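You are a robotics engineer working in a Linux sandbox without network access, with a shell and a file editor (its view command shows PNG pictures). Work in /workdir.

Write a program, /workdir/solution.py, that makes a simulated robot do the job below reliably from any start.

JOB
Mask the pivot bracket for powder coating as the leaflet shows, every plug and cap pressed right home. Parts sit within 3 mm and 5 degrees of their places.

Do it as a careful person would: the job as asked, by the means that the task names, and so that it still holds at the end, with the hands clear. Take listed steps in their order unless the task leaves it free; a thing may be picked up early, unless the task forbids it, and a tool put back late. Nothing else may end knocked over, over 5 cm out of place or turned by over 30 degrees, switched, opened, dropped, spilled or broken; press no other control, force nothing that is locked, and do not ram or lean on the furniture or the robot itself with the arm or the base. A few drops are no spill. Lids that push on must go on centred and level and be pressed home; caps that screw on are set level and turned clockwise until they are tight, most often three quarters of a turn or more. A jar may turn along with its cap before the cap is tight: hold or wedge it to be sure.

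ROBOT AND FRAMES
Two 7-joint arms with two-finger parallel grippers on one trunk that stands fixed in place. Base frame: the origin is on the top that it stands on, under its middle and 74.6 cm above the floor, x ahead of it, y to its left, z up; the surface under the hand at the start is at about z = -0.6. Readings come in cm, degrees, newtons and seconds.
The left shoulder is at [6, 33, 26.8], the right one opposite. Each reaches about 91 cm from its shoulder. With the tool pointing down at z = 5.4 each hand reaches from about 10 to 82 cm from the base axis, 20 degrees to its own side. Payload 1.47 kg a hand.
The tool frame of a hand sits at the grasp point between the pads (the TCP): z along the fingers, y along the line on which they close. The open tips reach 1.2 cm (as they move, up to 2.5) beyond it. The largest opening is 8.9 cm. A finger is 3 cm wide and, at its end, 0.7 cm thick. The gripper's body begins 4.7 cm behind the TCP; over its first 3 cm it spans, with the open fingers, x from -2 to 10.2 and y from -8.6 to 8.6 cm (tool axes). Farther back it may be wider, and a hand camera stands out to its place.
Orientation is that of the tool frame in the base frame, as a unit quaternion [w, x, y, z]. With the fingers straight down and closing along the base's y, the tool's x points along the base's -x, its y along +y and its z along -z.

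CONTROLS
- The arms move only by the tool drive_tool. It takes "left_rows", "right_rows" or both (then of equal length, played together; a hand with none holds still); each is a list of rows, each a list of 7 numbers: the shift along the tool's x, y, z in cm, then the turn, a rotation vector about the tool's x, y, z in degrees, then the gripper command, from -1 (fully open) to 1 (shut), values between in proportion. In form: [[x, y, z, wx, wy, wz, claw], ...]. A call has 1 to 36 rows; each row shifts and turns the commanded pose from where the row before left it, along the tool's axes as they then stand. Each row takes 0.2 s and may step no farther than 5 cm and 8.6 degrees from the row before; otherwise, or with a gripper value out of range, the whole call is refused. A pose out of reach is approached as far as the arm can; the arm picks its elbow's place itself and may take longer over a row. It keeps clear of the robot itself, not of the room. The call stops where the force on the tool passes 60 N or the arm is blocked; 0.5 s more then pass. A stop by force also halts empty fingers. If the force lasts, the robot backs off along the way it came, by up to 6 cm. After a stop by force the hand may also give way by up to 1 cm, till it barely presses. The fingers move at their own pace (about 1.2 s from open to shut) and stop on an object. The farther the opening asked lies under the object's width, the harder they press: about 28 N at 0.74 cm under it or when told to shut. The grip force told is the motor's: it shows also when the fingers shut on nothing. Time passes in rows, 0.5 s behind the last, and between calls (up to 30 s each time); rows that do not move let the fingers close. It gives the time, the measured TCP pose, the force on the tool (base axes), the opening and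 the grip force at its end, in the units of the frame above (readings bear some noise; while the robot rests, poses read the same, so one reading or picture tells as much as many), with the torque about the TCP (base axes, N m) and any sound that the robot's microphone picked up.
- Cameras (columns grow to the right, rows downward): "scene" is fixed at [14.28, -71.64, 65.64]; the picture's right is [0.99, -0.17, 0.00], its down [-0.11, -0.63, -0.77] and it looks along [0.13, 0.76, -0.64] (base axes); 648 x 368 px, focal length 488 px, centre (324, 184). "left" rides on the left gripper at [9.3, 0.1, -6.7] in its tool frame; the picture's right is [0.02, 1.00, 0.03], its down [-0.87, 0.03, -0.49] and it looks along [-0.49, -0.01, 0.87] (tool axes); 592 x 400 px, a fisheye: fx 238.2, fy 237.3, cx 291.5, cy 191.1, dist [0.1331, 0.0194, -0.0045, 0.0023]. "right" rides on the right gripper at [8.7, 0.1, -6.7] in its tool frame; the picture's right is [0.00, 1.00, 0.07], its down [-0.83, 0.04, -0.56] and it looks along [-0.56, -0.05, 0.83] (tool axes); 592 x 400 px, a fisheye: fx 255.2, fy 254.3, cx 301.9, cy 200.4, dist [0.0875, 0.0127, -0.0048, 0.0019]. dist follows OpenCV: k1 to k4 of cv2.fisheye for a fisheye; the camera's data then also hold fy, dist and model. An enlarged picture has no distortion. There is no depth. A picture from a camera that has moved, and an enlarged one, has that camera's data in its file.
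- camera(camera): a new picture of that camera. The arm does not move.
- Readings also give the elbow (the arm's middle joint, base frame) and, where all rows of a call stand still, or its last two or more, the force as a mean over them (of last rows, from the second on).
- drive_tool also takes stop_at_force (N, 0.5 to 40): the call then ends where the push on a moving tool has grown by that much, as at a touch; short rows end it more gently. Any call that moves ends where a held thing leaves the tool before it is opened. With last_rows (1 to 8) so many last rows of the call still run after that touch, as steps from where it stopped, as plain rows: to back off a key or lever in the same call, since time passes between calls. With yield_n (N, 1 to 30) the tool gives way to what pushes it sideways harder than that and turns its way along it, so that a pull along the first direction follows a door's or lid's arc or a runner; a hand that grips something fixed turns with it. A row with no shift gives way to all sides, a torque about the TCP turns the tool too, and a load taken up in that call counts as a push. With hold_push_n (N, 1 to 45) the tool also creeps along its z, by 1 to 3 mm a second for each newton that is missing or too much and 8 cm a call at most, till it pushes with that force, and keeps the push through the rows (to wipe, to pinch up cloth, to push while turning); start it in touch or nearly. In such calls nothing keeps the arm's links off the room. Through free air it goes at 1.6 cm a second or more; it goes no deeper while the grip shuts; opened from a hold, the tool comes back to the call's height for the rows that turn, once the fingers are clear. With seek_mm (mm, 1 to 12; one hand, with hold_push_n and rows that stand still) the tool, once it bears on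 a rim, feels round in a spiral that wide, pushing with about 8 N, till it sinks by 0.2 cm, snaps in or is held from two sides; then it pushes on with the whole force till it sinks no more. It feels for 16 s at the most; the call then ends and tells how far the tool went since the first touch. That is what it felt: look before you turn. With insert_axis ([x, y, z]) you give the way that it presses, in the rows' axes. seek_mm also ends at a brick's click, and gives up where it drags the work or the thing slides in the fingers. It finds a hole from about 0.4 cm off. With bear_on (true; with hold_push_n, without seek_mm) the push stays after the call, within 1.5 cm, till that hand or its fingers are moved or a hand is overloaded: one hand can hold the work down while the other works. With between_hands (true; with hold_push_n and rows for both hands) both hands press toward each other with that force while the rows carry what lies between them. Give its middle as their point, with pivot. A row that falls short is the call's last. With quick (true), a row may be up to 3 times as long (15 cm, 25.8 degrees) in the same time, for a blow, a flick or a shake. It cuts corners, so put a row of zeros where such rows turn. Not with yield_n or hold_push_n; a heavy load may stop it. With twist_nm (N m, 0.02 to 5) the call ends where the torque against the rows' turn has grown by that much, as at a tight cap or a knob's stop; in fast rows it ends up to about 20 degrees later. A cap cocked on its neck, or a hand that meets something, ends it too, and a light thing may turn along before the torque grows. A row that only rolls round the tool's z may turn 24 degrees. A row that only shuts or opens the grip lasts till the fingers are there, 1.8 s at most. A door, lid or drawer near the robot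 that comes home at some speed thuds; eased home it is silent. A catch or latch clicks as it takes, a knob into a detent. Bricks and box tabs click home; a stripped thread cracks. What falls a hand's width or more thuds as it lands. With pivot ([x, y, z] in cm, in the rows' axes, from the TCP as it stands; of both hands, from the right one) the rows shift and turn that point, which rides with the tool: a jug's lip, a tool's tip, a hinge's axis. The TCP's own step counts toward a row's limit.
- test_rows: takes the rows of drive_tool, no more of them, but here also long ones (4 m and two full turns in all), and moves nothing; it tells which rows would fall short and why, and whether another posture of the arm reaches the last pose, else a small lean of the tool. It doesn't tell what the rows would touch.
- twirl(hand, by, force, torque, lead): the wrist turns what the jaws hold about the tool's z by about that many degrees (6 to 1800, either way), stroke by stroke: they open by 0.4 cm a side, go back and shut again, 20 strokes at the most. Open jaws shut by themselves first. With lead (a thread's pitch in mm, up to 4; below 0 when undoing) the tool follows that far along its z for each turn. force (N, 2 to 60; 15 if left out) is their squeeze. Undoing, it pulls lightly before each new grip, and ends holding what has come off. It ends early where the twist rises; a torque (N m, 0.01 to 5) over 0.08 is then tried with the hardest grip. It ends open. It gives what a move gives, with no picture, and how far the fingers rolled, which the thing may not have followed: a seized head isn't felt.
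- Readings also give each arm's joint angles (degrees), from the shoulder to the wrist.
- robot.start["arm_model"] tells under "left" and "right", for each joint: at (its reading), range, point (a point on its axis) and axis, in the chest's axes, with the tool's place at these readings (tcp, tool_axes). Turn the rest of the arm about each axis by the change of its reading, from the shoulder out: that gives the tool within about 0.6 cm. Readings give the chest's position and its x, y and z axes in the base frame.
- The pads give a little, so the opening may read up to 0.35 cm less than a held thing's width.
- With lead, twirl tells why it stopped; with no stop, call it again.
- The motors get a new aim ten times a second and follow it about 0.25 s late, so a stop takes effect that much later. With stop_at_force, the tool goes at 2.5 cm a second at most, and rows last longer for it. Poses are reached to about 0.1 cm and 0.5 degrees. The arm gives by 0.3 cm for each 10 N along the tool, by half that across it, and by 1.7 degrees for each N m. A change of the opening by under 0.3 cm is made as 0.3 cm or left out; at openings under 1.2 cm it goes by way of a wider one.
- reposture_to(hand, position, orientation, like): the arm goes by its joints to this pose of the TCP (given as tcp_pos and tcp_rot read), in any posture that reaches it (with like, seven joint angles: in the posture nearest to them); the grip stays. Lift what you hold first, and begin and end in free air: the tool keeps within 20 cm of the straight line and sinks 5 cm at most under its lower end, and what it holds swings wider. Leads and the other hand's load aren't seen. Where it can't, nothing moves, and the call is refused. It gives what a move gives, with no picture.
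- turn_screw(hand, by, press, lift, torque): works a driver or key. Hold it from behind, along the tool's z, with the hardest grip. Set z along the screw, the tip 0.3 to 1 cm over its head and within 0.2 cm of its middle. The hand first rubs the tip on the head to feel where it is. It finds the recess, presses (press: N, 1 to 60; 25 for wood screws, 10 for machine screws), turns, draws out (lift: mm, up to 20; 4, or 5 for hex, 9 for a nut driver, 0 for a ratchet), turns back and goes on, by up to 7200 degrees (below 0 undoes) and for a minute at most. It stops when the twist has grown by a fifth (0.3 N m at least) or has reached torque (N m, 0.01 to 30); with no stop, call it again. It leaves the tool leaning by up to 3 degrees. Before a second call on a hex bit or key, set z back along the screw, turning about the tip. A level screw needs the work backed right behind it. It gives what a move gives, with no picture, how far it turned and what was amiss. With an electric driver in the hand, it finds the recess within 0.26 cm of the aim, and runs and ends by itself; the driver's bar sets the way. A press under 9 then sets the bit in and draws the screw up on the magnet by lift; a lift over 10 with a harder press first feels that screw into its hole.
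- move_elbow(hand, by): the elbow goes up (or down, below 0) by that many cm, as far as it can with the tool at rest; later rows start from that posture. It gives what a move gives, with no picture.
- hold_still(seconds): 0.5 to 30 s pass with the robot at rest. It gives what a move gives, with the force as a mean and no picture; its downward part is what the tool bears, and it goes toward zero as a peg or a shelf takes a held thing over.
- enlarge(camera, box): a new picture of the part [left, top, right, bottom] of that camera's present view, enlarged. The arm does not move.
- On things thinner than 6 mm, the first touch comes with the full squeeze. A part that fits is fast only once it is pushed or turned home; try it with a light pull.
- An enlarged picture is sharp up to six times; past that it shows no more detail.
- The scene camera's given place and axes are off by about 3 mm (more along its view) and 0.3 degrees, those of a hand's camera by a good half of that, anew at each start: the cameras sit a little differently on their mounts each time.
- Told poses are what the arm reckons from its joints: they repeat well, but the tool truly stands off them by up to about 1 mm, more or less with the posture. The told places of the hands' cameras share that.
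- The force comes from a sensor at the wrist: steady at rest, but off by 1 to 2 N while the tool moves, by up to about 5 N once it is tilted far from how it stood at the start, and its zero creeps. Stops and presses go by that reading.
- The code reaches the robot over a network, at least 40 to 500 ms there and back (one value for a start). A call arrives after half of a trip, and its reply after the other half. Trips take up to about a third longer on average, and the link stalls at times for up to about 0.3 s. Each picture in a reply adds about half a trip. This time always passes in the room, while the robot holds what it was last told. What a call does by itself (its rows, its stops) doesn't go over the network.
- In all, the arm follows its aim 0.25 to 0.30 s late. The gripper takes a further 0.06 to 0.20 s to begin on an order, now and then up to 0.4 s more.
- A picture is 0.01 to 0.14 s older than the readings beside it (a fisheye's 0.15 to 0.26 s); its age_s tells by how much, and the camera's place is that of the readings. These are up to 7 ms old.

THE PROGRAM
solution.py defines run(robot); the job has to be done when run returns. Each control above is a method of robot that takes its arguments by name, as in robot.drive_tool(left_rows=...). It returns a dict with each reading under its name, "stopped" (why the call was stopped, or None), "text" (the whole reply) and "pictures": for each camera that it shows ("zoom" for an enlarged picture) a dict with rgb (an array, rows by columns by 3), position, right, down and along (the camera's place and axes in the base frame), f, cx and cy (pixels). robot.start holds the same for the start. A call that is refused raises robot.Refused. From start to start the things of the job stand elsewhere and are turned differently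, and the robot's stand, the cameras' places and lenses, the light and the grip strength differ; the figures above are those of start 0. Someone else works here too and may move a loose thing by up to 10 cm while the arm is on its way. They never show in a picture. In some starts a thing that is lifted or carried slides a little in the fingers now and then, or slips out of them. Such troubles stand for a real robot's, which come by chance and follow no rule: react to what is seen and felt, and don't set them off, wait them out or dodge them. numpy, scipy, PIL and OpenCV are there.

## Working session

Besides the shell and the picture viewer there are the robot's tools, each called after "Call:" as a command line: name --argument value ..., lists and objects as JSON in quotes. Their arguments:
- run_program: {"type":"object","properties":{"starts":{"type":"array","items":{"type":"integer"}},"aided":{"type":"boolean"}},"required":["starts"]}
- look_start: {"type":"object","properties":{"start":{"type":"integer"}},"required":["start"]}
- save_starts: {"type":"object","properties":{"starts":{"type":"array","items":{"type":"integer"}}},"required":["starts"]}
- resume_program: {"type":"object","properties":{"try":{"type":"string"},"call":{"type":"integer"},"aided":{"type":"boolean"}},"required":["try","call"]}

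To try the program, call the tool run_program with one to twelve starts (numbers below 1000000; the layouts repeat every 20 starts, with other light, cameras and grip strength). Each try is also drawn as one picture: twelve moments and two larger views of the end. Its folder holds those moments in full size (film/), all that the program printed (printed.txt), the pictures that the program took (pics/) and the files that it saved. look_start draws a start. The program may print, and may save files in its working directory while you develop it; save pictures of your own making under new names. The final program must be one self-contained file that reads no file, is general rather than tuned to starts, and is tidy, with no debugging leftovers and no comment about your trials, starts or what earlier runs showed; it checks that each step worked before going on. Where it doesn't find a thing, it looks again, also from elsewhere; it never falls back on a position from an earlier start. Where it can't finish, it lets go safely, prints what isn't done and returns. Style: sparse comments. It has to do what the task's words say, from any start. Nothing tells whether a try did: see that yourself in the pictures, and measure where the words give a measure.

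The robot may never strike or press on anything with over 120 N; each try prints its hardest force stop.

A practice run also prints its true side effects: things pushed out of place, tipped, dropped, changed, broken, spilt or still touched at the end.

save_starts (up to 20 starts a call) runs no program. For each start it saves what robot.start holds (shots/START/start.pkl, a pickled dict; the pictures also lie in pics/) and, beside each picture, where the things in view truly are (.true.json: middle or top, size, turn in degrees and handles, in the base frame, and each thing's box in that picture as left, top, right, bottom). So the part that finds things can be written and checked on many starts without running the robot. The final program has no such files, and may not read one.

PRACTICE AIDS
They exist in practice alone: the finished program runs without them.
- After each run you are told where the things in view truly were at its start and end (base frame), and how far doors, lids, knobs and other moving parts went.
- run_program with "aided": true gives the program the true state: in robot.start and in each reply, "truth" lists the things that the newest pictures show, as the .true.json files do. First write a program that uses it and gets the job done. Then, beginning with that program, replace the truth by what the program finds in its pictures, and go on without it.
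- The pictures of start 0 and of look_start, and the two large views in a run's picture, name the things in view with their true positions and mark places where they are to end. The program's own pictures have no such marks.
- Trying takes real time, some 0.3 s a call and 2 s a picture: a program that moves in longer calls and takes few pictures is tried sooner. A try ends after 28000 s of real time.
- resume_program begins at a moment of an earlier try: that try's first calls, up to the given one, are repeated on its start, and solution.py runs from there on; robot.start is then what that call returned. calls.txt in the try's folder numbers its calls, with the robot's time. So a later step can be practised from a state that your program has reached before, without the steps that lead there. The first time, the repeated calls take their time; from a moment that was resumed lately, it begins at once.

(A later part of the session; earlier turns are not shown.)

```bash
cd /workdir && wc -l src/*.py dev/exp.py && cat src/a_base.py src/b_scene.py
```

```text
  342 src/a_base.py
  217 src/b_scene.py
  286 src/c_parts.py
  155 src/d_bench.py
  228 src/e_plan.py
  437 src/f_job.py
   80 dev/exp.py
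 1745 total
"""Masks the pivot bracket: finds every plug and cap, sets it on its seat and presses it home.

Lengths are in cm, angles in degrees, forces in newtons. A hand's pose is its TCP, the heading of
its camera side (yaw) and its lean (tilt; above zero with the camera side up).
"""
import contextlib
import copy

import cv2
import numpy as np
from scipy import ndimage
from scipy.spatial.transform import Rotation

X, Y, Z = np.eye(3)
TIP = 2.48
PAD = 1.6
WIDE_OPEN = 8.9
SIDEWAYS_GIVE = 0.035


def unit(v):
    v = np.asarray(v, float)
    return v / (np.linalg.norm(v, axis=-1, keepdims=True) + 1e-12)


def turn(vector):
    return Rotation.from_rotvec(np.radians(vector)).as_matrix()


def heading(v):
    return float(np.degrees(np.arctan2(v[1], v[0])))


def level(yaw):
    return np.array([np.cos(np.radians(yaw)), np.sin(np.radians(yaw)), 0.0])


def wrap(angle):
    return (angle + 180) % 360 - 180


def between(a, b):
    return float(np.degrees(np.arccos(np.clip(unit(a) @ unit(b), -1, 1))))


def tool_axes(yaw, tilt):
    return turn(Z * yaw) @ turn(-Y * tilt) @ np.diag([1.0, -1.0, -1.0])


def crosses_box(points, eye, low, high):
    """Whether the line of sight from each point to the eye passes through a box."""
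    way = eye - points
    way = np.where(np.abs(way) < 1e-9, 1e-9, way)
    a, b = (np.array(low) - points) / way, (np.array(high) - points) / way
    return np.maximum(np.minimum(a, b).max(-1), 0) < np.minimum(np.maximum(a, b).min(-1), 1)


class View:
    """A picture of a hand camera, with the hand's pose and opening when it was taken."""

    def __init__(self, picture, tcp, tool, opening, mount):
        self.rgb = picture.get('rgb')
        self.told_eye = np.array(picture['position'], float)
        self.told_axes = np.array([picture['right'], picture['down'], picture['along']], float).T
        self.focal = np.array([picture['f'], picture.get('fy', picture['f'])], float)
        self.centre = np.array([picture['cx'], picture['cy']], float)
        self.dist = picture['dist'] if picture.get('model') == 'fisheye' else None
        self.tcp, self.tool, self.opening = tcp, tool, opening
        self.correct(mount)

    def correct(self, mount):
        self.eye = self.told_eye + self.told_axes @ mount[:3]
        self.axes = self.told_axes @ turn(mount[3:])

    def squashed(self, share):
        """This view for a thing that the fingers squeeze to a share of its width."""
        view, y = copy.copy(self), self.tool[:, 1]
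        view.eye = self.eye + y * ((self.eye - self.tcp) @ y) * (1 / share - 1)
        view.axes = (np.eye(3) - (1 - share) * np.outer(y, y)) @ self.axes
        return view

    def project(self, points):
        q = (np.asarray(points, float) - self.eye) @ self.axes
        if self.dist is None:
            gain = 1 / np.maximum(q[..., 2], 1e-3)
        else:
            r = np.hypot(q[..., 0], q[..., 1]) + 1e-9
            t = np.arctan2(r, q[..., 2])
            gain = t * np.polyval([*self.dist[::-1], 1], t * t) / r
        return self.centre + self.focal * q[..., :2] * gain[..., None]

    def ray(self, pixel):
        return unit(self.axes @ np.append((np.asarray(pixel) - self.centre) / self.focal, 1))

    def at_height(self, pixel, z):
        ray = self.ray(pixel)
        return self.eye + ray * (z - self.eye[2]) / min(ray[2], -1e-3)

    def pixels_per_cm(self, point):
        return self.focal[0] / max((point - self.eye) @ self.axes[:, 2], 1.0)

    def shows(self, points, margin=0.25):
        """Whether points lie inside the picture and aren't hidden by the hand itself."""
        points = np.asarray(points, float)
        uv = self.project(points)
        seen = ((uv > 3) & (uv < np.array(self.rgb.shape[1::-1]) - 4)).all(-1)
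        local, eye = (points - self.tcp) @ self.tool, (self.eye - self.tcp) @ self.tool
        gap, side = self.opening / 2 - margin, PAD + margin
        tip = TIP - 1.3 * (self.opening / WIDE_OPEN) ** 2 + margin
        for low, high in (([-side, gap, -5], [side, gap + 1.4 + 2 * margin, tip]),
                          ([-side, -gap - 1.4 - 2 * margin, -5], [side, -gap, tip]),
                          ([-side, gap, -9], [side, gap + 5, tip - 4]),
                          ([-side, -gap - 5, -9], [side, -gap, tip - 4]),
                          ([-3, -5.5, -30], [3.2, 5.5, -4.3])):
            seen &= ~crosses_box(local, eye, low, high)
        return seen


class Miss(Exception):
    """A step did not work."""


class Arm:
    def __init__(self, robot, side):
        self.robot, self.side = robot, side
        self.sign = 1 if side == 'left' else -1
        self.model = {k: np.array(v) for k, v in robot.start['arm_model'][side].items()}
        self.chest = np.array(robot.start['chest position'])
        self.shoulder = self.chest + self.model['point'][0]
        self.claw = -1.0
        self.mount = np.zeros(6)
        self.snaps = 0
        self.read(robot.start)
        self.resync()
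        lens = robot.start['pictures'][side]
        lens = dict(lens, position=(lens['position'] - self.tcp) @ self.axes,
                    **{k: lens[k] @ self.axes for k in ('right', 'down', 'along')})
        self.lens = View(lens, np.zeros(3), np.eye(3), WIDE_OPEN, self.mount)

    def read(self, reply):
        w, x, y, z = reply[self.side + '_tcp_rot']
        self.axes = Rotation.from_quat([x, y, z, w]).as_matrix()
        self.tcp = np.array(reply[self.side + '_tcp_pos'], float)
        self.force = np.array(reply.get(self.side + '_mean force', reply[self.side + '_ft_force']), float)
        self.joints = np.array(reply[self.side + '_joint angles'], float)
        self.opening = reply[self.side + '_gripper_width']
        self.squeeze = reply[self.side + '_grasp_force']
        self.snaps += 'heard: snap' in reply['text']
        self.reply = reply

    @property
    def holding(self):
        return self.squeeze > 2 and self.opening > 0.5

    def bearing(self, point):
        return heading(point - self.shoulder)

    def unwound(self, point, yaw):
        """The same heading, counted so that the wrist needn't pass its end stop."""
        return self.bearing(point) + wrap(yaw - self.bearing(point))

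    def chain(self, joints):
        """Points on the joints' axes, those axes, and the tool's pose at these joint angles."""
        m = self.model
        steps = turn(m['axis'] * (joints - m['at'])[:, None])
        rot, shift, points, axes = np.eye(3), self.chest.copy(), [], []
        for step, point, axis in zip(steps, m['point'], m['axis']):
            points.append(rot @ point + shift)
            axes.append(rot @ axis)
            shift = shift + rot @ (point - step @ point)
            rot = rot @ step
        return np.array(points), np.array(axes), rot @ m['tcp'] + shift, rot @ m['tool_axes'].T

    def posture(self, tcp, yaw, tilt):
        """Joint angles with the elbow up for a pose, and how far they stay from their ends."""
        joints = np.array([-self.sign * self.bearing(tcp), 0, 0, 125, 0, 55,
                           self.sign * (yaw - self.bearing(tcp))], float)
        low, high = self.model['range'].T
        for k in range(30):
            points, axes, at, rot = self.chain(joints)
            goal = tool_axes(yaw, tilt * min(1, k / 15))
            error = np.r_[tcp - at, 20 * Rotation.from_matrix(goal @ rot.T).as_rotvec()]
            jac = np.c_[np.cross(axes, at - points), 20 * axes].T
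            inverse = jac.T @ np.linalg.inv(jac @ jac.T + np.eye(6))
            wish = np.clip(joints, low + 25, high - 25) - joints
            wish[2] -= 0.3 * joints[2]
            step = np.degrees(inverse @ error) + (np.eye(7) - inverse @ jac) @ wish * 0.5 * (k < 26)
            joints += step / max(1, np.abs(step).max() / 20)
        slack = np.minimum(joints - low, high - joints).min()
        return joints, slack if np.linalg.norm(error) < 0.3 else -90

    def drive(self, rows, **options):
        """Plays rows and tells why the call was stopped, if it was."""
        rows = [[float(v) for v in row] + [self.claw] for row in rows]
        self.read(self.robot.drive_tool(**{self.side + '_rows': rows}, **options))
        return self.reply['stopped']

    def resync(self):
        self.aim, self.aim_axes = self.tcp.copy(), self.axes.copy()
        self.yaw = self.unwound(self.tcp, heading(np.cross(Z, self.axes[:, 1])))
        self.yaw += 360 * round((self.bearing(self.tcp) + self.sign * self.joints[6] - self.yaw) / 360)
        self.tilt = float(np.degrees(np.arcsin(self.axes[2, 0])))

    def path(self, poses, step, angle):
        """Steps of x, y, z, yaw and tilt from the present aim through (tcp, yaw, tilt) poses."""
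        steps = [np.r_[self.aim, self.yaw, self.tilt]]
        for pose in poses:
            start = steps[-1]
            change = np.hstack(pose) - start
            count = int(np.ceil(max(np.linalg.norm(change[:3]) / step, np.linalg.norm(change[3:]) / angle) - 1e-6))
            steps += [start + change * k / count for k in range(1, count + 1)]
        return steps[1:] or steps

    def rows(self, path):
        skew = np.degrees(Rotation.from_matrix(tool_axes(self.yaw, self.tilt).T @ self.aim_axes).as_rotvec())
        path = [np.r_[self.aim, self.yaw, self.tilt]] * (int(np.linalg.norm(skew)) + 1 - len(path)) + path
        aim, axes, rows = self.aim, self.aim_axes, []
        for k, pose in enumerate(path, 1):
            new = tool_axes(*pose[3:]) @ turn(skew * (1 - k / len(path)))
            row = np.r_[(pose[:3] - aim) @ axes, np.degrees(Rotation.from_matrix(axes.T @ new).as_rotvec())]
            aim, axes = pose[:3], new
            rows.append(row)
        return rows

    def can(self, poses):
        rows = [row.tolist() + [self.claw] for row in self.rows(self.path(poses, 12, 20))]
        try:
            return self.robot.test_rows(**{self.side + '_rows': rows})['text'].startswith('every row')
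        except self.robot.Refused:
            return False

    def follow(self, poses, step=4.5, **options):
        """Goes through poses; tells why it was stopped, if it was."""
        rows = self.rows(self.path(poses, step, 7.5))
        for k in range(0, len(rows), 36):
            stopped = self.drive(rows[k:k + 36], **options)
            if stopped:
                self.resync()
                return stopped
        self.aim, self.yaw, self.tilt = poses[-1]
        self.aim_axes = tool_axes(self.yaw, self.tilt)
        return None

    def move(self, poses, step=4.5):
        """A move that ends in free air."""
        for _ in range(3):
            stopped = self.follow(poses, step)
            miss = np.linalg.norm(self.tcp - self.aim)
            skew = np.degrees(Rotation.from_matrix(self.axes.T @ self.aim_axes).magnitude())
            if not stopped and miss < 0.2 and skew < 0.8:
                return
            self.resync()
            if stopped or miss > 2.5 or skew > 8:
                break
            poses = poses[-1:]
        if stopped or miss > 0.5 or skew > 2:
            raise Miss(stopped or 'a pose is out of reach')

    def shift(self, by, step=4.5):
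        self.move([(self.aim + by, self.yaw, self.tilt)], step)

    def route(self, tcp, yaw, tilt, over):
        """Poses that rise to a height, cross over and come down on a pose."""
        tcp, yaw = np.asarray(tcp, float), self.unwound(tcp, yaw)
        start, end = np.append(self.aim[:2], max(self.aim[2], over)), np.append(tcp[:2], max(tcp[2], over))
        poses = [(start, self.yaw, self.tilt)]
        middle = (start + end) / 2 - self.shoulder * [1, 1, 0]
        reach = min(28, *(np.linalg.norm((p - self.shoulder)[:2]) for p in (start, end)))
        if np.linalg.norm(middle[:2]) < reach:
            middle[:2] = unit(middle[:2]) * reach
            poses.append((middle + self.shoulder * [1, 1, 0], (self.yaw + yaw) / 2, (self.tilt + tilt) / 2))
        return poses + [(end, yaw, tilt), (tcp, yaw, tilt)]

    def feel(self, goal):
        """Goes slowly to a point; tells whether it met something on the way."""
        for _ in range(3):
            if self.follow([(self.aim + goal - self.tcp, self.yaw, self.tilt)], 0.3, stop_at_force=4):
                return True
            if np.linalg.norm(goal - self.tcp) < 0.06:
                break
        return False

    def push(self, goal, way, force, bias):
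        """Pushes straight along a line, up to its goal, a force or a snap; tells how far short it ended.

        The arm bends aside under load, so each step aims off by as much as it is found to bend.
        """
        flat, snaps = np.eye(3) - np.outer(way, way), self.snaps
        for _ in range(30):
            load, left = self.force - bias, (goal - self.tcp) @ way
            if -load @ way > force or left < 0.04:
                break
            step = min(0.35 if -load @ way < 42 else 0.2, left + 0.1)
            lead = (self.aim - self.tcp) @ way
            bend = flat @ (self.tcp - self.aim - SIDEWAYS_GIVE * load) * (1 + step * (lead > 0.25) / max(lead, 0.8))
            stopped = self.follow([(goal + way * (lead + step - left) - bend, self.yaw, self.tilt)], 0.25)
            if stopped or self.snaps > snaps:
                break
        return (goal - self.tcp) @ way

    def relax(self):
        self.follow([(self.tcp, self.yaw, self.tilt)], 0.8)

    def set_opening(self, width):
        self.claw = float(np.clip(1 - 2 * width / WIDE_OPEN, -1, 1))

    def grip(self, width):
        self.set_opening(width)
        self.drive(np.zeros((2, 6)))

    def snapshot(self):
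        picture = self.robot.camera(camera=self.side)['pictures'][self.side]
        return View(picture, self.tcp, self.axes, self.opening, self.mount)

    def zoom(self, point, radius):
        """An enlarged picture of what lies within a radius of a point."""
        local = (point - self.tcp) @ self.axes
        size = np.array(self.lens.rgb.shape[1::-1])
        half = max(self.lens.focal[0] * np.arctan(radius / np.linalg.norm(local - self.lens.eye)), 30)
        middle = np.clip(self.lens.project(local), 20, size - 20)
        box = np.r_[np.maximum(middle - half, 0), np.minimum(middle + half, size)]
        picture = self.robot.enlarge(camera=self.side, box=[int(v) for v in box])['pictures']['zoom']
        return View(picture, self.tcp, self.axes, self.opening, self.mount)

    def viewpoint(self, point, yaw, tilt, distance):
        """The pose that shows a point clear of the fingers; at a tilt of 25 from straight above."""
        sight = turn(-25 * Y) @ Z
        return point - tool_axes(yaw, tilt) @ (self.lens.eye + distance * sight), yaw, tilt

    def unwind(self):
        """Brings the elbow back up where it has drifted aside."""
        wanted = self.posture(self.aim, self.yaw, self.tilt)[0]
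        if np.abs(wanted - self.joints).max() > 35:
            x, y, z, w = Rotation.from_matrix(self.aim_axes).as_quat().tolist()
            try:
                self.read(self.robot.reposture_to(hand=self.side, position=self.aim.tolist(),
                                                  orientation=[w, x, y, z], like=wanted.tolist()))
            except self.robot.Refused:
                self.read(self.robot.move_elbow(hand=self.side, by=20))
            self.resync()


class Frame:
    """The place of something that stands level."""

    def __init__(self, origin, yaw):
        self.origin, self.yaw, self.axes = np.array(origin, float), yaw, turn(Z * yaw)

    def world(self, points):
        return self.origin + np.asarray(points, float) @ self.axes.T

    def local(self, points):
        return (np.asarray(points, float) - self.origin) @ self.axes


def sample(image, pixels):
    """The image's values at pixel places of any shape."""
    places = np.moveaxis(pixels[..., ::-1], -1, 0)
    if image.ndim == 2:
        return ndimage.map_coordinates(image, places, order=1, mode='nearest')
    return np.stack([sample(image[..., k], pixels) for k in range(image.shape[2])], -1)


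def grey(view):
    return cv2.GaussianBlur(view.rgb.astype(np.float32).mean(2), (0, 0), 1.0) + 15


def hues(rgb):
    """The logarithms of red over green and of green over blue."""
    return -np.diff(np.log(rgb), axis=-1)


def line(a, b, count):
    """Points along a line and its direction at each."""
    a, b = np.array(a, float), np.array(b, float)
    return a + (b - a) * (np.arange(count)[:, None] + 0.5) / count, np.tile(unit(b - a), (count, 1))


def circle(centre, radius, count, u=X, v=Y):
    t = np.arange(count)[:, None] * 2 * np.pi / count
    return centre + radius * (np.cos(t) * u + np.sin(t) * v), np.cos(t) * v - np.sin(t) * u


def outline(corners, spacing):
    return [line(a, b, int(np.linalg.norm(np.subtract(a, b)) / spacing) + 1) for a, b in zip(corners, corners[1:])]


def joined(curves):
    return np.vstack([c[0] for c in curves]), np.vstack([c[1] for c in curves])


def match_outline(views, images, curves, ranges, steps, cap, depth=0):
    """The frame at which curves are best seen, bright on their left and dark on their right.

    ranges and steps are those of x, y, z and yaw; bright sides reach down from the curves by depth.
    Gives the frame and its score, 1 at best.
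    """
    points, along = joined(curves)
    left = unit(np.cross(Z, along))
    masked = [np.where(hand_mask(v), image, np.nan) for v, image in zip(views, images)]

    def darkest(view, image, spots):
        cells = [np.clip(np.rint(view.project(spots - d * Z)).astype(int), 0, np.array(image.shape[::-1]) - 1) for d in {0, depth}]
        return np.min([image[c[..., 1], c[..., 0]] for c in cells], 0)

    def scores(poses, reach):
        c, s = np.cos(np.radians(poses[:, 3:])), np.sin(np.radians(poses[:, 3:]))
        inner, outer = [np.stack([c * p[:, 0] - s * p[:, 1], s * p[:, 0] + c * p[:, 1], 0 * c + p[:, 2]], -1) + poses[:, None, :3]
                        for p in (points + reach * left, points - reach * left)]
        drop = np.clip([(darkest(v, m, inner) - darkest(v, m, outer)) / cap for v, m in zip(views, masked)], -1, 1)
        return (np.nansum(drop, 0) / np.maximum(np.isfinite(drop).sum(0), 1)).mean(1)

    def grid(axes):
        return np.stack(np.meshgrid(*axes), -1).reshape(-1, 4)

    coarse, steps = steps[0], np.array(steps, float)
    poses = grid([np.arange(a, b + 1e-6, s) for (a, b), s in zip(ranges, steps)])
    free = np.array([b > a for a, b in ranges])
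    for keep in (40, 16, 6, 3, 1):
        score = np.concatenate([scores(chunk, max(0.8 * steps[0], 0.25)) for chunk in np.array_split(poses, len(poses) // 2000 + 1)])
        best = poses[np.argsort(-score)[:keep]]
        steps /= 2
        poses = np.unique((best[:, None] + grid([[-1, 0, 1]] * 4) * steps * free).reshape(-1, 4).round(4), axis=0)
    return Frame(best[0, :3], best[0, 3]), scores(best, 0.5 * coarse)[0]


def hand_mask(view):
    """Which pixels show the room rather than the hand or the lens's rim."""
    t, a = np.meshgrid(np.linspace(0, 1.08, 150), np.linspace(0, 2 * np.pi, 720))
    points = view.eye + 40 * np.stack([np.sin(t) * np.cos(a), np.sin(t) * np.sin(a), np.cos(t)], -1) @ view.axes.T
    u, v = np.rint(view.project(points[view.shows(points)])).astype(int).T
    mask = np.zeros(view.rgb.shape[:2], np.uint8)
    mask[v, u] = 1
    size = int(view.focal[0] / 100) * 2 + 1
    mask = cv2.morphologyEx(mask, cv2.MORPH_CLOSE, np.ones((size, size), np.uint8))
    mask[[0, -1]] = mask[:, [0, -1]] = 0
    return mask > 0


# The bracket's frame: on the plate under the middle boss, x toward the wall.
PLATE_OVER_TABLE = 2.4
BRACKET_HOLES = [(-4.6, 10, 0), (-5, 0, 0), (-4.6, -10, 0), (5.2, 4.5, 6), (5.2, -4.5, 6)]
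BRACKET_STUDS = [(0, 5, 0), (0, -5, 0), (-4.8, 5, 0), (-4.8, -5, 0)]
BRACKET_PINS = [(5.2, 10.5, 6), (5.2, -10.5, 6)]
BRACKET_PORTS = [(1.6, 9.6, 3.8), (1.6, -9.6, 3.8)]
BRACKET_BORE = (0, 0, 1.8)


def bracket_outline(spacing, round_holes):
    return (outline([(-1.5, 13, 0), (-6.8, 13, 0), (-6.8, -13, 0), (-1.5, -13, 0)], spacing)
            + outline([(3.2, -13, 6), (7.2, -13, 6), (7.2, 13, 6), (3.2, 13, 6)], spacing)
            + outline([(4.7, -1.4, 6), (4.7, 1.4, 6), (5.7, 1.4, 6), (5.7, -1.4, 6), (4.7, -1.4, 6)], spacing / 2)
            + [circle(hole, 0.5, round_holes, Y, X) for hole in BRACKET_HOLES])


def bracket_edges(eye):
    """The bracket's edges that are seen from an eye in its frame."""
    curves = bracket_outline(0.5, 20) + [line((3.2, -13, 6), (3.2, 13, 6), 50), circle(BRACKET_BORE, 1.2, 30)]
    curves += [circle(port, 0.8, 24, Y, Z) for port in BRACKET_PORTS]
    for feet, axis, radius, length in ((BRACKET_STUDS, Z, 0.4, 1.8), (BRACKET_PINS, Z, 0.7, 2.4), (BRACKET_PORTS, X, 1.4, 1.1)):
        for foot in feet:
            side = radius * unit(np.cross(axis, foot - eye))
            curves += [line(foot + k * side + 0.2 * axis, foot + k * side + length * axis, 6) for k in (1, -1)]
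    points, along = joined(curves)
    seen = ~crosses_box(points, eye, (3.25, -12.95, 0), (7.15, 12.95, 5.95))
    return points[seen], along[seen]


def image_normals(view, points, along):
    pixels = view.project(points)
    return pixels, unit(view.project(points + 0.01 * along) - pixels)[:, ::-1] * [1, -1]


def profiles(image, pixels, normals, reach):
    """The image's slope across each edge point, every half pixel, and those offsets."""
    offsets = np.arange(-np.ceil(reach) - 1, np.ceil(reach) + 1.1, 0.5)
    places = pixels[:, None] + offsets[:, None] * normals[:, None]
    aside = normals[:, None, ::-1] * [1, -1]
    values = sum(sample(image, places + k * aside) for k in (-1.5, 0, 1.5)) / 3
    return 2 * np.gradient(values, axis=1), offsets


def strongest(slopes, offsets):
    """The offset and strength of the best peak in each profile, near ones preferred."""
    middle = slopes[:, 1:-1]
    peaks = middle * (middle >= slopes[:, :-2]) * (middle > slopes[:, 2:])
    k = (peaks * np.exp(-(offsets[1:-1] / offsets[-1]) ** 2)).argmax(1)
    rows = np.arange(len(k))
    a, b, c = slopes[rows, k], slopes[rows, k + 1], slopes[rows, k + 2]
    return offsets[k + 1] + 0.25 * np.clip((a - c) / (a - 2 * b + c - 1e-9), -1, 1), np.maximum(peaks[rows, k], 0)


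def robust_step(misses, priors, x, reach, floor):
    """One step of a fit to misses in pixels, of which some are outliers."""
    def residuals(x):
        return np.r_[misses(x), priors(x)]

    base = residuals(x)
    jac = np.array([(residuals(x + 1e-3 * e) - base) / 1e-3 for e in np.eye(len(x))]).T
    step, weights, edges = np.zeros(len(x)), np.ones(len(base)), len(base) - len(priors(x))
    for scale in np.geomspace(max(reach, floor), max(floor, reach / 6), 12):
        weights[:edges] = 1 / (1 + ((base + jac @ step)[:edges] / scale) ** 2)
        step = -np.linalg.solve(jac.T @ (jac * weights[:, None]) + 1e-6 * np.eye(len(x)), jac.T @ (weights * base))
    return x + step


def fit_bracket(views, place, priors, x, reaches):
    """Fits the bracket's edges. place(x) sets the views up and gives the bracket's frame.

    Gives x and the least share of edges that agree in any view.
    """
    images = [grey(v) for v in views]

    def misses(x):
        frame = place(x)
        return [((v.project(frame.world(p)) - q) * n).sum(1) for v, (p, q, n, _) in zip(views, found)]

    for reach in reaches:
        frame, found = place(x), []
        for view, image in zip(views, images):
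            points, along = bracket_edges(frame.local(view.eye))
            seen = view.shows(frame.world(points))
            pixels, normals = image_normals(view, frame.world(points[seen]), along[seen] @ frame.axes.T)
            span = max(2, reach * view.pixels_per_cm(frame.origin))
            slopes, offsets = profiles(image, pixels, normals, span)
            offset, strength = strongest(np.abs(slopes), offsets)
            weight = np.clip(strength / sample(image, pixels) / 0.04 - 0.2, 0, 1)
            found.append((points[seen], pixels + offset[:, None] * normals, normals, weight))
        x = robust_step(lambda x: np.concatenate([m * f[3] for m, f in zip(misses(x), found)]), priors, x, span, 0.4)
    return x, min(np.sum((np.abs(m) < 1) & (f[3] > 0)) / max(len(m), 60) for m, f in zip(misses(x), found))


def calibrate(views, frame, height=None):
    """The bracket's frame and how the camera sits on the hand, from views at several turns."""
    spread = np.r_[[0.17] * 6, ([0.04] * 3 + [0.06] * 3) * len(views)]

    def place(x):
        for view, slack in zip(views, x[10:].reshape(-1, 6)):
            view.correct(x[4:10] + slack)
        return Frame(x[:3], x[3])

    def priors(x):
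        return np.append(x[4:] / spread, 0 if height is None else (x[2] - height) / 0.02)

    x = np.r_[frame.origin, frame.yaw, 0 * spread]
    x, agree = fit_bracket(views, place, priors, x, (0.6, 0.4, 0.25, 0.15, 0.1, 0.1, 0.07))
    return place(x), x[4:10], agree


def search_bracket(views):
    return match_outline(views, [np.log(grey(v)) for v in views], bracket_outline(1.3, 4),
                         [(20, 52), (-28, 24), (1.5, 2.5), (-50, 50)], [1, 1, 1, 5], 0.4)


def rectangle(half, z, spacing):
    x, y = half
    return outline([(-x, -y, z), (x, -y, z), (x, y, z), (-x, y, z), (-x, -y, z)], spacing)
```

```bash
cd /workdir && cat src/c_parts.py src/d_bench.py
```

```text
class Kind:
    """A kind of plug or cap: its profile as (distance from the middle toward the nose, radius)."""

    def __init__(self, name, profile, held, rests):
        self.name, self.is_plug = name, name.endswith('plug')
        self.half = profile[-1][0] / 2
        self.profile = np.array(profile, float) - [self.half, 0]
        self.radius, self.widest = profile[1][1], self.profile[:, 1].max()
        self.held = held
        self.rests = rests

    def reach(self, axis, direction):
        """How far it stands out from its middle in a direction."""
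        along = axis @ direction
        return (self.profile @ [along, np.sqrt(max(0, 1 - along ** 2))]).max()


def plug(name, head, flange, shank, rests):
    return Kind(name, [(0, head - 0.17), (0.18, head), (1.92, head), (1.92, flange), (2.19, flange),
                       (2.19, shank), (2.92, shank), (3.4, shank - 0.17)], 1.92, rests)


def cap(name, radius, length):
    return Kind(name, [(0, radius - 0.16), (0.21, radius), (length - 0.24, radius),
                       (length - 0.24, radius + 0.08), (length, radius + 0.08)], length - 0.24, [0])


BLUE = plug('medium plug', 0.8, 1.15, 0.8, [11, -20])
GREEN = plug('large plug', 1.0, 1.5, 1.2, [15, -20])
RED = plug('small plug', 0.65, 0.85, 0.5, [6])
YELLOW = cap('thin cap', 0.67, 2.77)
ORANGE = cap('wide cap', 0.97, 3.36)
KINDS = [BLUE, GREEN, RED, YELLOW, ORANGE]
SHANK = 1.2
WIDE_SEARCH = (0.5, 0.4, 0.25, 0.15, 0.1, 0.06)


def across(axis):
    u = unit(np.cross(axis, Z if abs(axis[2]) < 0.9 else X))
    return u, np.cross(axis, u)


class Part:
    """A plug or cap with its middle and the direction from its back to its nose.

    A sunk plug has its shank in a hole.
    """

    def __init__(self, kind, centre, axis, sunk=False, score=0.0):
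        self.kind, self.centre, self.axis = kind, np.array(centre, float), unit(axis)
        self.sunk, self.score = sunk, score
        self.profile = kind.profile[:5] if sunk else kind.profile

    def posed(self, centre, axis, score=0.0):
        return Part(self.kind, centre, axis, self.sunk, score)

    def carried(self, tcp, axes):
        """Where it is, if its own pose is that in a tool's frame."""
        return self.posed(tcp + axes @ self.centre, axes @ self.axis)

    def in_tool(self, tcp, axes):
        return Part(self.kind, (self.centre - tcp) @ axes, self.axis @ axes, score=self.score)

    @property
    def nose(self):
        return self.at(2 * self.kind.half)

    @property
    def upright(self):
        return abs(self.axis[2]) > 0.97

    def at(self, distance):
        """The point on its axis at a distance from its back."""
        return self.centre + (distance - self.kind.half) * self.axis

    def rings(self, count):
        u, v = across(self.axis)
        return [circle(self.centre + s * self.axis, r, count, u, v) for s, r in self.profile]

    def paint(self, view, canvas, corner, zoom):
        rings = (view.project([ring[0] for ring in self.rings(36)]) - corner) * zoom
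        for a, b in zip(rings, rings[1:]):
            cv2.fillConvexPoly(canvas, cv2.convexHull(np.rint(np.r_[a, b] * 16).astype(np.int32)), 1, cv2.LINE_8, 4)
        return canvas

    def stencil(self, view, per_cm):
        """Its silhouette on a small square of its own, with that square's corner and zoom."""
        zoom, half = per_cm / view.pixels_per_cm(self.centre), int(2.9 * per_cm)
        corner = view.project(self.centre) - half / zoom
        return self.paint(view, np.zeros((2 * half + 1,) * 2, np.uint8), corner, zoom), corner, zoom

    def contour(self, view):
        """Its points on the silhouette, their pixels and the outward normals there."""
        curves = self.rings(32)
        side = unit(np.cross(self.axis, view.eye - self.centre))
        front = np.cross(side, self.axis)
        for (s0, r0), (s1, r1) in zip(self.profile, self.profile[1:]):
            lean = r0 / max((view.eye - self.centre) @ front, 1e-6)
            if r0 == r1 and lean < 1:
                for k in (1, -1):
                    foot = self.centre + r0 * (lean * front + k * np.sqrt(1 - lean ** 2) * side)
                    curves.append(line(foot + s0 * self.axis, foot + s1 * self.axis, int((s1 - s0) / 0.2) + 1))
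        points, along = joined(curves)
        pixels, normals = image_normals(view, points, along)
        mask, corner, zoom = self.stencil(view, 110)
        ahead, behind = (sample(mask, (pixels - corner) * zoom + k * normals).astype(int) for k in (1.6, -1.6))
        keep = (ahead != behind) & view.shows(points, -0.03)
        return points[keep], pixels[keep], (normals * (behind - ahead)[:, None])[keep]


class Palette:
    """Tells the parts' colours from the mat, the metal and the wood as one camera sees them."""

    def __init__(self, views, bench):
        pixels = np.vstack([cv2.blur(v.rgb, (5, 5))[::4, ::4].reshape(-1, 3) for v in views]) + 8.0
        tint = hues(pixels[pixels.mean(1) > 35])
        cast = np.median(tint[np.abs(tint).max(1) < 0.3], 0)
        self.gain = np.exp([-cast[0], 0, cast[1]]).astype(np.float32)
        self.bench, self.last_wood = bench, np.array([0.12, 0.35])

    def balanced(self, view, blur=1.0):
        return (cv2.GaussianBlur(view.rgb.astype(np.float32), (0, 0), blur) + 8) * self.gain

    def wood(self, view):
        """The boards' hues, which shift with each picture's exposure."""
        tops = self.bench.board_tops()
        tops = tops[view.shows(tops)]
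        tint = hues(sample(self.balanced(view), view.project(tops)))
        tint = tint[(tint.sum(1) > 0.15) & (tint[:, 0] < 0.4) & (tint[:, 1] < 0.65)]
        if len(tint) > 15:
            self.last_wood = np.median(tint, 0)
        return self.last_wood

    @staticmethod
    def mask(tint, wood, kind):
        red, yellow = np.moveaxis(tint, -1, 0)
        if kind is BLUE:
            return (red < -0.2) & (yellow < -0.22)
        if kind is GREEN:
            return (red < -0.35) & (yellow > 0.15)
        if kind is YELLOW:
            return (yellow - wood[1] - 0.9 * np.maximum(red - wood[0], 0) > 0.23) & (red < 0.55) & (red > -0.15)
        return ndimage.binary_fill_holes(red > (0.5 if kind is RED else min(wood[0] + 0.26, 0.41)))

    def strength(self, view, kind):
        """An image that is high on this kind and about zero or less on everything round it."""
        r, g, b = np.moveaxis(self.balanced(view, 0.8), -1, 0)
        if kind in (BLUE, GREEN):
            return np.maximum((b if kind is BLUE else g) - r, -5)
        ratios = np.exp(self.wood(view))
        return np.maximum(g - b * ratios[1] if kind is YELLOW else r - g * ratios[0], -5)

    def purity(self, view, kind):
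        """Likewise, but as high in the shade as in the light."""
        return 100 * self.strength(view, kind) / self.balanced(view, 0.8).max(-1)


def refine(part, views, images, priors, reaches=(0.3, 0.2, 0.12, 0.08, 0.06)):
    """Fits a part's silhouette; priors(centre, axis) holds it to what is known.

    The part's score tells how much of its outline is met.
    """
    for reach in reaches:
        found, (u, v) = [], across(part.axis)
        for view, image in zip(views, images):
            points, pixels, normals = part.contour(view)
            if len(points) < 8:
                return part.posed(part.centre, part.axis)
            per_cm = view.pixels_per_cm(part.centre)
            slopes, offsets = profiles(image, pixels, normals, max(2, reach * per_cm))
            offset, strength = strongest(-slopes, offsets)
            weight = np.clip(strength / max(0.5 * np.percentile(strength, 75), 3) - 0.3, 0, 1)
            found.append((view, points - part.centre, pixels + offset[:, None] * normals, normals, weight, min(1, 40 / per_cm)))

        def moved(x):
            return part.centre + x[:3], turn(30 * (x[3] * u + x[4] * v))

        def misses(x):
            centre, rot = moved(x)
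            return [((view.project(centre + p @ rot.T) - q) * n).sum(1) * scale for view, p, q, n, _, scale in found]

        x = robust_step(lambda x: np.concatenate([m * f[4] for m, f in zip(misses(x), found)]),
                        lambda x: priors(moved(x)[0], moved(x)[1] @ part.axis), np.zeros(5), reach * 40, 0.6)
        x /= max(1, np.abs(x).max() / 0.6)
        score = min(np.mean((f[4] > 0) / (1 + (m / 1.2) ** 2)) for m, f in zip(misses(x), found))
        part = part.posed(moved(x)[0], moved(x)[1] @ part.axis, score)
    return part


def at_rest(guess, sink, lean):
    """Priors that hold a part to the height and slope of a guess."""
    def priors(centre, axis):
        slope = (axis - guess.axis)[:2] if abs(guess.axis[2]) > 0.9 else (axis - guess.axis)[2:]
        return np.r_[(centre - guess.centre) / [2, 2, sink], slope / np.radians(lean)]
    return priors


def settle_pose(options, views, images):
    """Of the poses that fit a first view, the one that a second view bears out best."""
    fits = []
    for option in options:
        again = refine(option, views[1:], images[1:], at_rest(option, 0.01, 0.2), WIDE_SEARCH)
        apart = np.linalg.norm(again.centre - option.centre) + between(again.axis, option.axis) / 50
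        score = (option.score + again.score) / 2 - 0.5 * max(apart - 0.2, 0) - 0.04 * (option.axis[2] > 0.9)
        fits.append(option.posed((option.centre + again.centre) / 2, option.axis + again.axis, score))
    if max(fit.score for fit in fits) < 0.65:
        fits += [refine(option, views, images, at_rest(option, 1, 10), WIDE_SEARCH[:3] + WIDE_SEARCH) for option in options]
    return max(fits, key=lambda fit: fit.score)


def resting_poses(kind, view, pixel, floors):
    """The ways in which a part seen at a pixel may rest on these heights."""
    axes = [-Z, Z] + [level(yaw) * np.cos(np.radians(rise)) + Z * np.sin(np.radians(rise))
                      for rise in kind.rests for yaw in range(0, 360, 15)]
    for floor, has_holes in floors:
        for axis in axes:
            yield Part(kind, view.at_height(pixel, floor + kind.reach(axis, -Z)), axis)
        if has_holes and kind.is_plug:
            yield Part(kind, view.at_height(pixel, floor + kind.half - SHANK), -Z, sunk=True)


def best_overlaps(guesses, view, mask, pixel):
    """Shifts each guess to where it best covers the mask near a pixel; the best come first."""
    per_cm = view.pixels_per_cm(guesses[0].centre)
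    zoom, size, play = 14 / per_cm, 85, 28
    corner = pixel - (size // 2) / zoom
    warp = np.c_[np.eye(2) * zoom, play - corner * zoom]
    patch = cv2.warpAffine(cv2.blur(mask.astype(np.float32), (int(1 / zoom) | 1,) * 2), warp, (size + 2 * play,) * 2)
    shifted = []
    for guess in guesses:
        inside = guess.paint(view, np.zeros((size, size), np.uint8), corner, zoom)
        ring = cv2.dilate(inside, np.ones((5, 5), np.uint8)) - inside
        weights = (inside / max(inside.sum(), 1) - 0.6 * ring / max(ring.sum(), 1)).astype(np.float32)
        _, score, _, at = cv2.minMaxLoc(cv2.matchTemplate(patch, weights, cv2.TM_CCORR))
        centre = view.at_height(pixel + (np.array(at) - play) / zoom, guess.centre[2])
        shifted.append(guess.posed(centre, guess.axis, score))
    return sorted(shifted, key=lambda p: -p.score)


def distinct(parts, count):
    kept = []
    for part in parts:
        if len(kept) < count and part.score > parts[0].score - 0.15 and not any(
                between(part.axis, k.axis) < 25 and abs(part.centre[2] - k.centre[2]) < 0.3 for k in kept):
            kept.append(part)
    return kept


def find_parts(view, palette, bench, kinds=KINDS):
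    """The parts that a view shows. Each has its likely poses in .options, the best first."""
    tint, wood, parts = hues(palette.balanced(view)), palette.wood(view), []
    for kind in kinds:
        per_cm = view.pixels_per_cm(view.at_height(np.array(view.rgb.shape[:2]) / 2, bench.table))
        brush = cv2.getStructuringElement(cv2.MORPH_ELLIPSE, (int(0.45 * per_cm) | 1,) * 2)
        mask, image = palette.mask(tint, wood, kind).astype(np.uint8), palette.strength(view, kind)
        for _ in range(14):
            count, labels, stats, middles = cv2.connectedComponentsWithStats(cv2.morphologyEx(mask, cv2.MORPH_OPEN, brush))
            if count < 2:
                break
            k = stats[1:, cv2.CC_STAT_AREA].argmax() + 1
            blob, pixel = labels == k, middles[k]
            spot = view.at_height(pixel, bench.table + 2)
            area = stats[k, cv2.CC_STAT_AREA] / view.pixels_per_cm(spot) ** 2
            redness = np.median(tint[blob][:, 0])
            wrong_red = (kind is RED and redness < 0.65) or (kind is ORANGE and redness > 0.98)
            done = blob.astype(np.uint8)
            if 1.5 * kind.radius ** 2 < area < 30 and not wrong_red and bench.may_hold(view, pixel):
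                guesses = list(resting_poses(kind, view, pixel, bench.floors(view, pixel)))
                near = mask * cv2.dilate(done, brush, iterations=2)
                options = [refine(g, [view], [image], at_rest(g, 0.01, 0.2), (0.25, 0.15, 0.08))
                           for g in distinct(best_overlaps(guesses, view, near, pixel), 6)]
                options.sort(key=lambda p: 0.05 * (p.axis[2] > 0.9) - p.score)
                part = options[0]
                cover = part.paint(view, np.zeros_like(mask), 0, 1)
                if part.score > 0.45 and near[cover > 0].mean() > 0.6:
                    part.options, part.redness, done = options, redness, cover
                    parts.append(part)
            mask[cv2.dilate(done, brush) > 0] = 0
    parts.sort(key=lambda p: -p.score - 0.6 * (p.redness - 0.82) * (p.kind is RED))
    kept = []
    for part in parts:
        if all(np.linalg.norm(view.project(part.centre) - view.project(k.centre)) > 0.9 * view.pixels_per_cm(k.centre) for k in kept):
            kept.append(part)
    return kept


BOARD_TOP = 1.8
PLUG_BOARD, PEG_BOARD, TUB = (8.2, 8.2), (8.2, 6.0), (5.4, 5.4)
PEGS = [(x, y, BOARD_TOP) for x in (-5.2, 0, 5.2) for y in (-3, 3)]
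PEG_RADII = [0.58, 0.58, 0.3, 0.3, 0.3, 0.3]
TUB_TOP = 9.7
LEAFLET_SLOPE = 1.85
BRACKET_BOXES = [((-7.4, -13.6, -3), (7.8, 13.6, -1.2)), ((-6.8, -13, -3), (7.2, 13, 0)), ((3.2, -13, 0), (7.2, 13, 6)),
                 ((-1.2, 11.8, -3), (1.2, 16.3, 1.4)), ((-1.2, -16.3, -3), (1.2, -11.8, 1.4))]


def box_distance(points, low, high):
    gap = np.maximum(np.array(low) - points, points - np.array(high))
    return np.linalg.norm(np.maximum(gap, 0), axis=-1) + np.minimum(gap.max(-1), 0)


def block(frame, low, high):
    return lambda points: box_distance(frame.local(points), low, high)


def rod(foot, axis, length, radius):
    def distance(points):
        along = (points - foot) @ axis
        out = np.sqrt(np.maximum(((points - foot) ** 2).sum(-1) - along ** 2, 0))
        return box_distance(np.stack([along, out], -1), (0, -radius), (length, radius))
    return distance


def clearance(points, solids):
    """The least distance, up to 2 cm, of each set of points from any of the solids."""
    middle = points.reshape(-1, 3).mean(0)
    span = np.linalg.norm(points - middle, axis=-1).max() + 2
    return np.min([np.full(points.shape[:-2], 2.0)] + [s(points).min(-1) for s in solids if s(middle) < span], 0)


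class Seat:
    """A place on the bracket for a plug or cap, with the way along which it goes on."""

    def __init__(self, name, kind, base, way, stroke, rank=0):
        self.name, self.kind, self.stroke, self.rank = name, kind, stroke, rank
        self.local = Part(kind, base + way * (SHANK * kind.is_plug - kind.half), way)
        self.entry = 0.65 if kind.is_plug else 1.1
        self.misses = 0
        self.empty()

    def empty(self):
        self.filled = self.snapped = self.pressed = False
        self.presses = 0

    def part(self, frame, depth=None):
        """Its part with the nose a depth past the first touch; right home if none is given."""
        home = self.local.carried(frame.origin, frame.axes)
        return home.posed(home.centre + home.axis * (0 if depth is None else depth - self.stroke), home.axis)


class Bench:
    """What stands on the bench."""

    def __init__(self, bracket, columns):
        self.bracket, self.columns = bracket, columns
        self.boards = {}
        self.leaflet = Frame(bracket.world([10, 0, -PLATE_OVER_TABLE]), bracket.yaw)
        self.tub = None
        self.parts = []
        self.seats = ([Seat('side port', BLUE, base, X, SHANK) for base in BRACKET_PORTS]
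                      + [Seat('middle bore', GREEN, BRACKET_BORE, -Z, SHANK)]
                      + [Seat('hole', RED, base, -Z, SHANK, base[2] > 0) for base in BRACKET_HOLES]
                      + [Seat('stud', YELLOW, base, -Z, 2.2, base[0] < 0) for base in BRACKET_STUDS]
                      + [Seat('pin', ORANGE, base, -Z, 2.8) for base in BRACKET_PINS])

    @property
    def table(self):
        return self.bracket.origin[2] - PLATE_OVER_TABLE

    def find_furniture(self, views):
        images, flat = [np.log(grey(v)) for v in views], (self.table, self.table)
        rim = outline([(8, 21, 8 * LEAFLET_SLOPE), (0, 21, 0.1), (0, -21, 0.1), (8, -21, 8 * LEAFLET_SLOPE)], 2)
        x, y, _ = self.leaflet.origin
        frame, score = match_outline(views, images, rim, [(x - 6, x + 18), (y - 27, y + 27), flat, (-48, 48)], [1.5, 1.5, 1, 4], 0.4)
        if score > 0.6:
            self.leaflet = frame
        frame, score = match_outline(views, images, rectangle(TUB, TUB_TOP, 1.5),
                                     [(20, 75), (36, 66), flat, (-45, 45)], [1.5, 1.5, 1, 10], 0.4, TUB_TOP)
        self.tub = frame if score > 0.68 else None

    def find_board(self, half, views, palettes, ranges):
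        """Looks for a board within ranges of x, y and yaw; tells whether it is there."""
        images = [np.clip(hues(p.balanced(v)).sum(-1), 0, 0.35) + 0.15 * np.log(grey(v)) for v, p in zip(views, palettes)]
        frame, score = match_outline(views, images, rectangle(half, BOARD_TOP, 1.2),
                                     [*ranges[:2], (self.table, self.table), ranges[2]], [1.5, 1.5, 1, 9], 0.35, BOARD_TOP)
        rim = frame.world(joined(rectangle(half, BOARD_TOP, 1.2))[0])
        seen = np.any([v.shows(rim) for v in views], 0).mean()
        if seen < 0.55 or score < 0.7 * seen:
            return False
        if half == PEG_BOARD:
            frame = min((frame, Frame(frame.origin, frame.yaw + 180)), key=lambda f: self.light_on_wide_pegs(f, views))
        self.boards[half] = frame
        return True

    def board_tops(self):
        return np.array([frame.world((x, y, BOARD_TOP)) for (a, b), frame in self.boards.items()
                         for x in np.arange(0.7 - a, a - 0.5) for y in np.arange(0.7 - b, b - 0.5)]).reshape(-1, 3)

    @staticmethod
    def light_on_wide_pegs(frame, views):
        tops = frame.world(joined([circle(np.add(peg, Z), 0.42, 12) for peg in PEGS[:2]])[0])
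        return np.mean(np.concatenate([sample(np.log(grey(v)), v.project(tops[v.shows(tops)])) for v in views] + [[5.0]]))

    def floors(self, view, pixel):
        """The heights on which a part seen at a pixel may rest, and whether they have holes."""
        tops = [(frame, (0, 0), half, BOARD_TOP, half == PLUG_BOARD) for half, frame in self.boards.items()]
        tops += [(self.bracket, (-1.8, 0), (5, 13), 0, True), (self.bracket, (5.2, 0), (2, 13), 6, True),
                 (self.bracket, (0, 0), (1, 1), 1.8, True)]
        floors, bare = [], True
        for frame, middle, half, z, holes in tops:
            outside = (np.abs(frame.local(view.at_height(pixel, frame.origin[2] + z + 1))[:2] - middle) - half).max()
            if outside < 1.2:
                floors.append((frame.origin[2] + z, holes))
            bare &= outside > -1.2
        return floors + [(self.table, False)] * bool(bare)

    def may_hold(self, view, pixel):
        """Whether a pixel shows the part of the bench that the hands work on, not the leaflet."""
        spot = view.at_height(pixel, self.table + 1)
        sight = spot + np.linspace(0, 1, 60)[:, None] * (view.eye - spot)
        return -8 < spot[0] < 72 and abs(spot[1]) < 64 and self.leaflet_distance(sight).min() > 0

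    def leaflet_distance(self, points):
        local = self.leaflet.local(points)
        above = local @ unit([-LEAFLET_SLOPE, 0, 1])
        return np.maximum(box_distance(local, (0, -21, -5), (19.3, 21, 26.5)), above)

    def grounds(self):
        """The solids with level tops, whose heights are known well."""
        return ([lambda points: points[..., 2] - self.table]
                + [block(frame, (-x, -y, -5), (x, y, BOARD_TOP)) for (x, y), frame in self.boards.items()]
                + [block(self.bracket, *box) for box in BRACKET_BOXES])

    def obstacles(self, skip=None):
        """All other solids, without one part or seat."""
        frame = self.bracket
        solids = [self.leaflet_distance, rod(frame.origin, Z, 1.8, 1.95)] + [rod(foot, Z, 40, 6.2) for foot in self.columns]
        solids += [rod(frame.world(port), frame.axes[:, 0], 1.6, 1.45) for port in BRACKET_PORTS]
        solids += [rod(seat.part(frame).nose, Z, seat.stroke, seat.kind.radius - 0.27)
                   for seat in self.seats if not seat.kind.is_plug and seat is not skip]
        if self.tub:
            solids.append(block(self.tub, (-6, -6, -5), (6, 6, TUB_TOP)))
        if PEG_BOARD in self.boards:
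            solids += [rod(peg, Z, 1.0, radius) for peg, radius in zip(self.boards[PEG_BOARD].world(PEGS), PEG_RADII)
                       if not (isinstance(skip, Part) and np.linalg.norm((skip.centre - peg)[:2]) < 0.5)]
        for part in [p for p in self.parts if p is not skip] + [s.part(frame) for s in self.seats if s.filled and s is not skip]:
            solids += [rod(part.at(0), part.axis, 2 * part.kind.half, part.kind.radius),
                       rod(part.at(part.kind.held), part.axis, 0.3, part.kind.widest)]
        return solids
```

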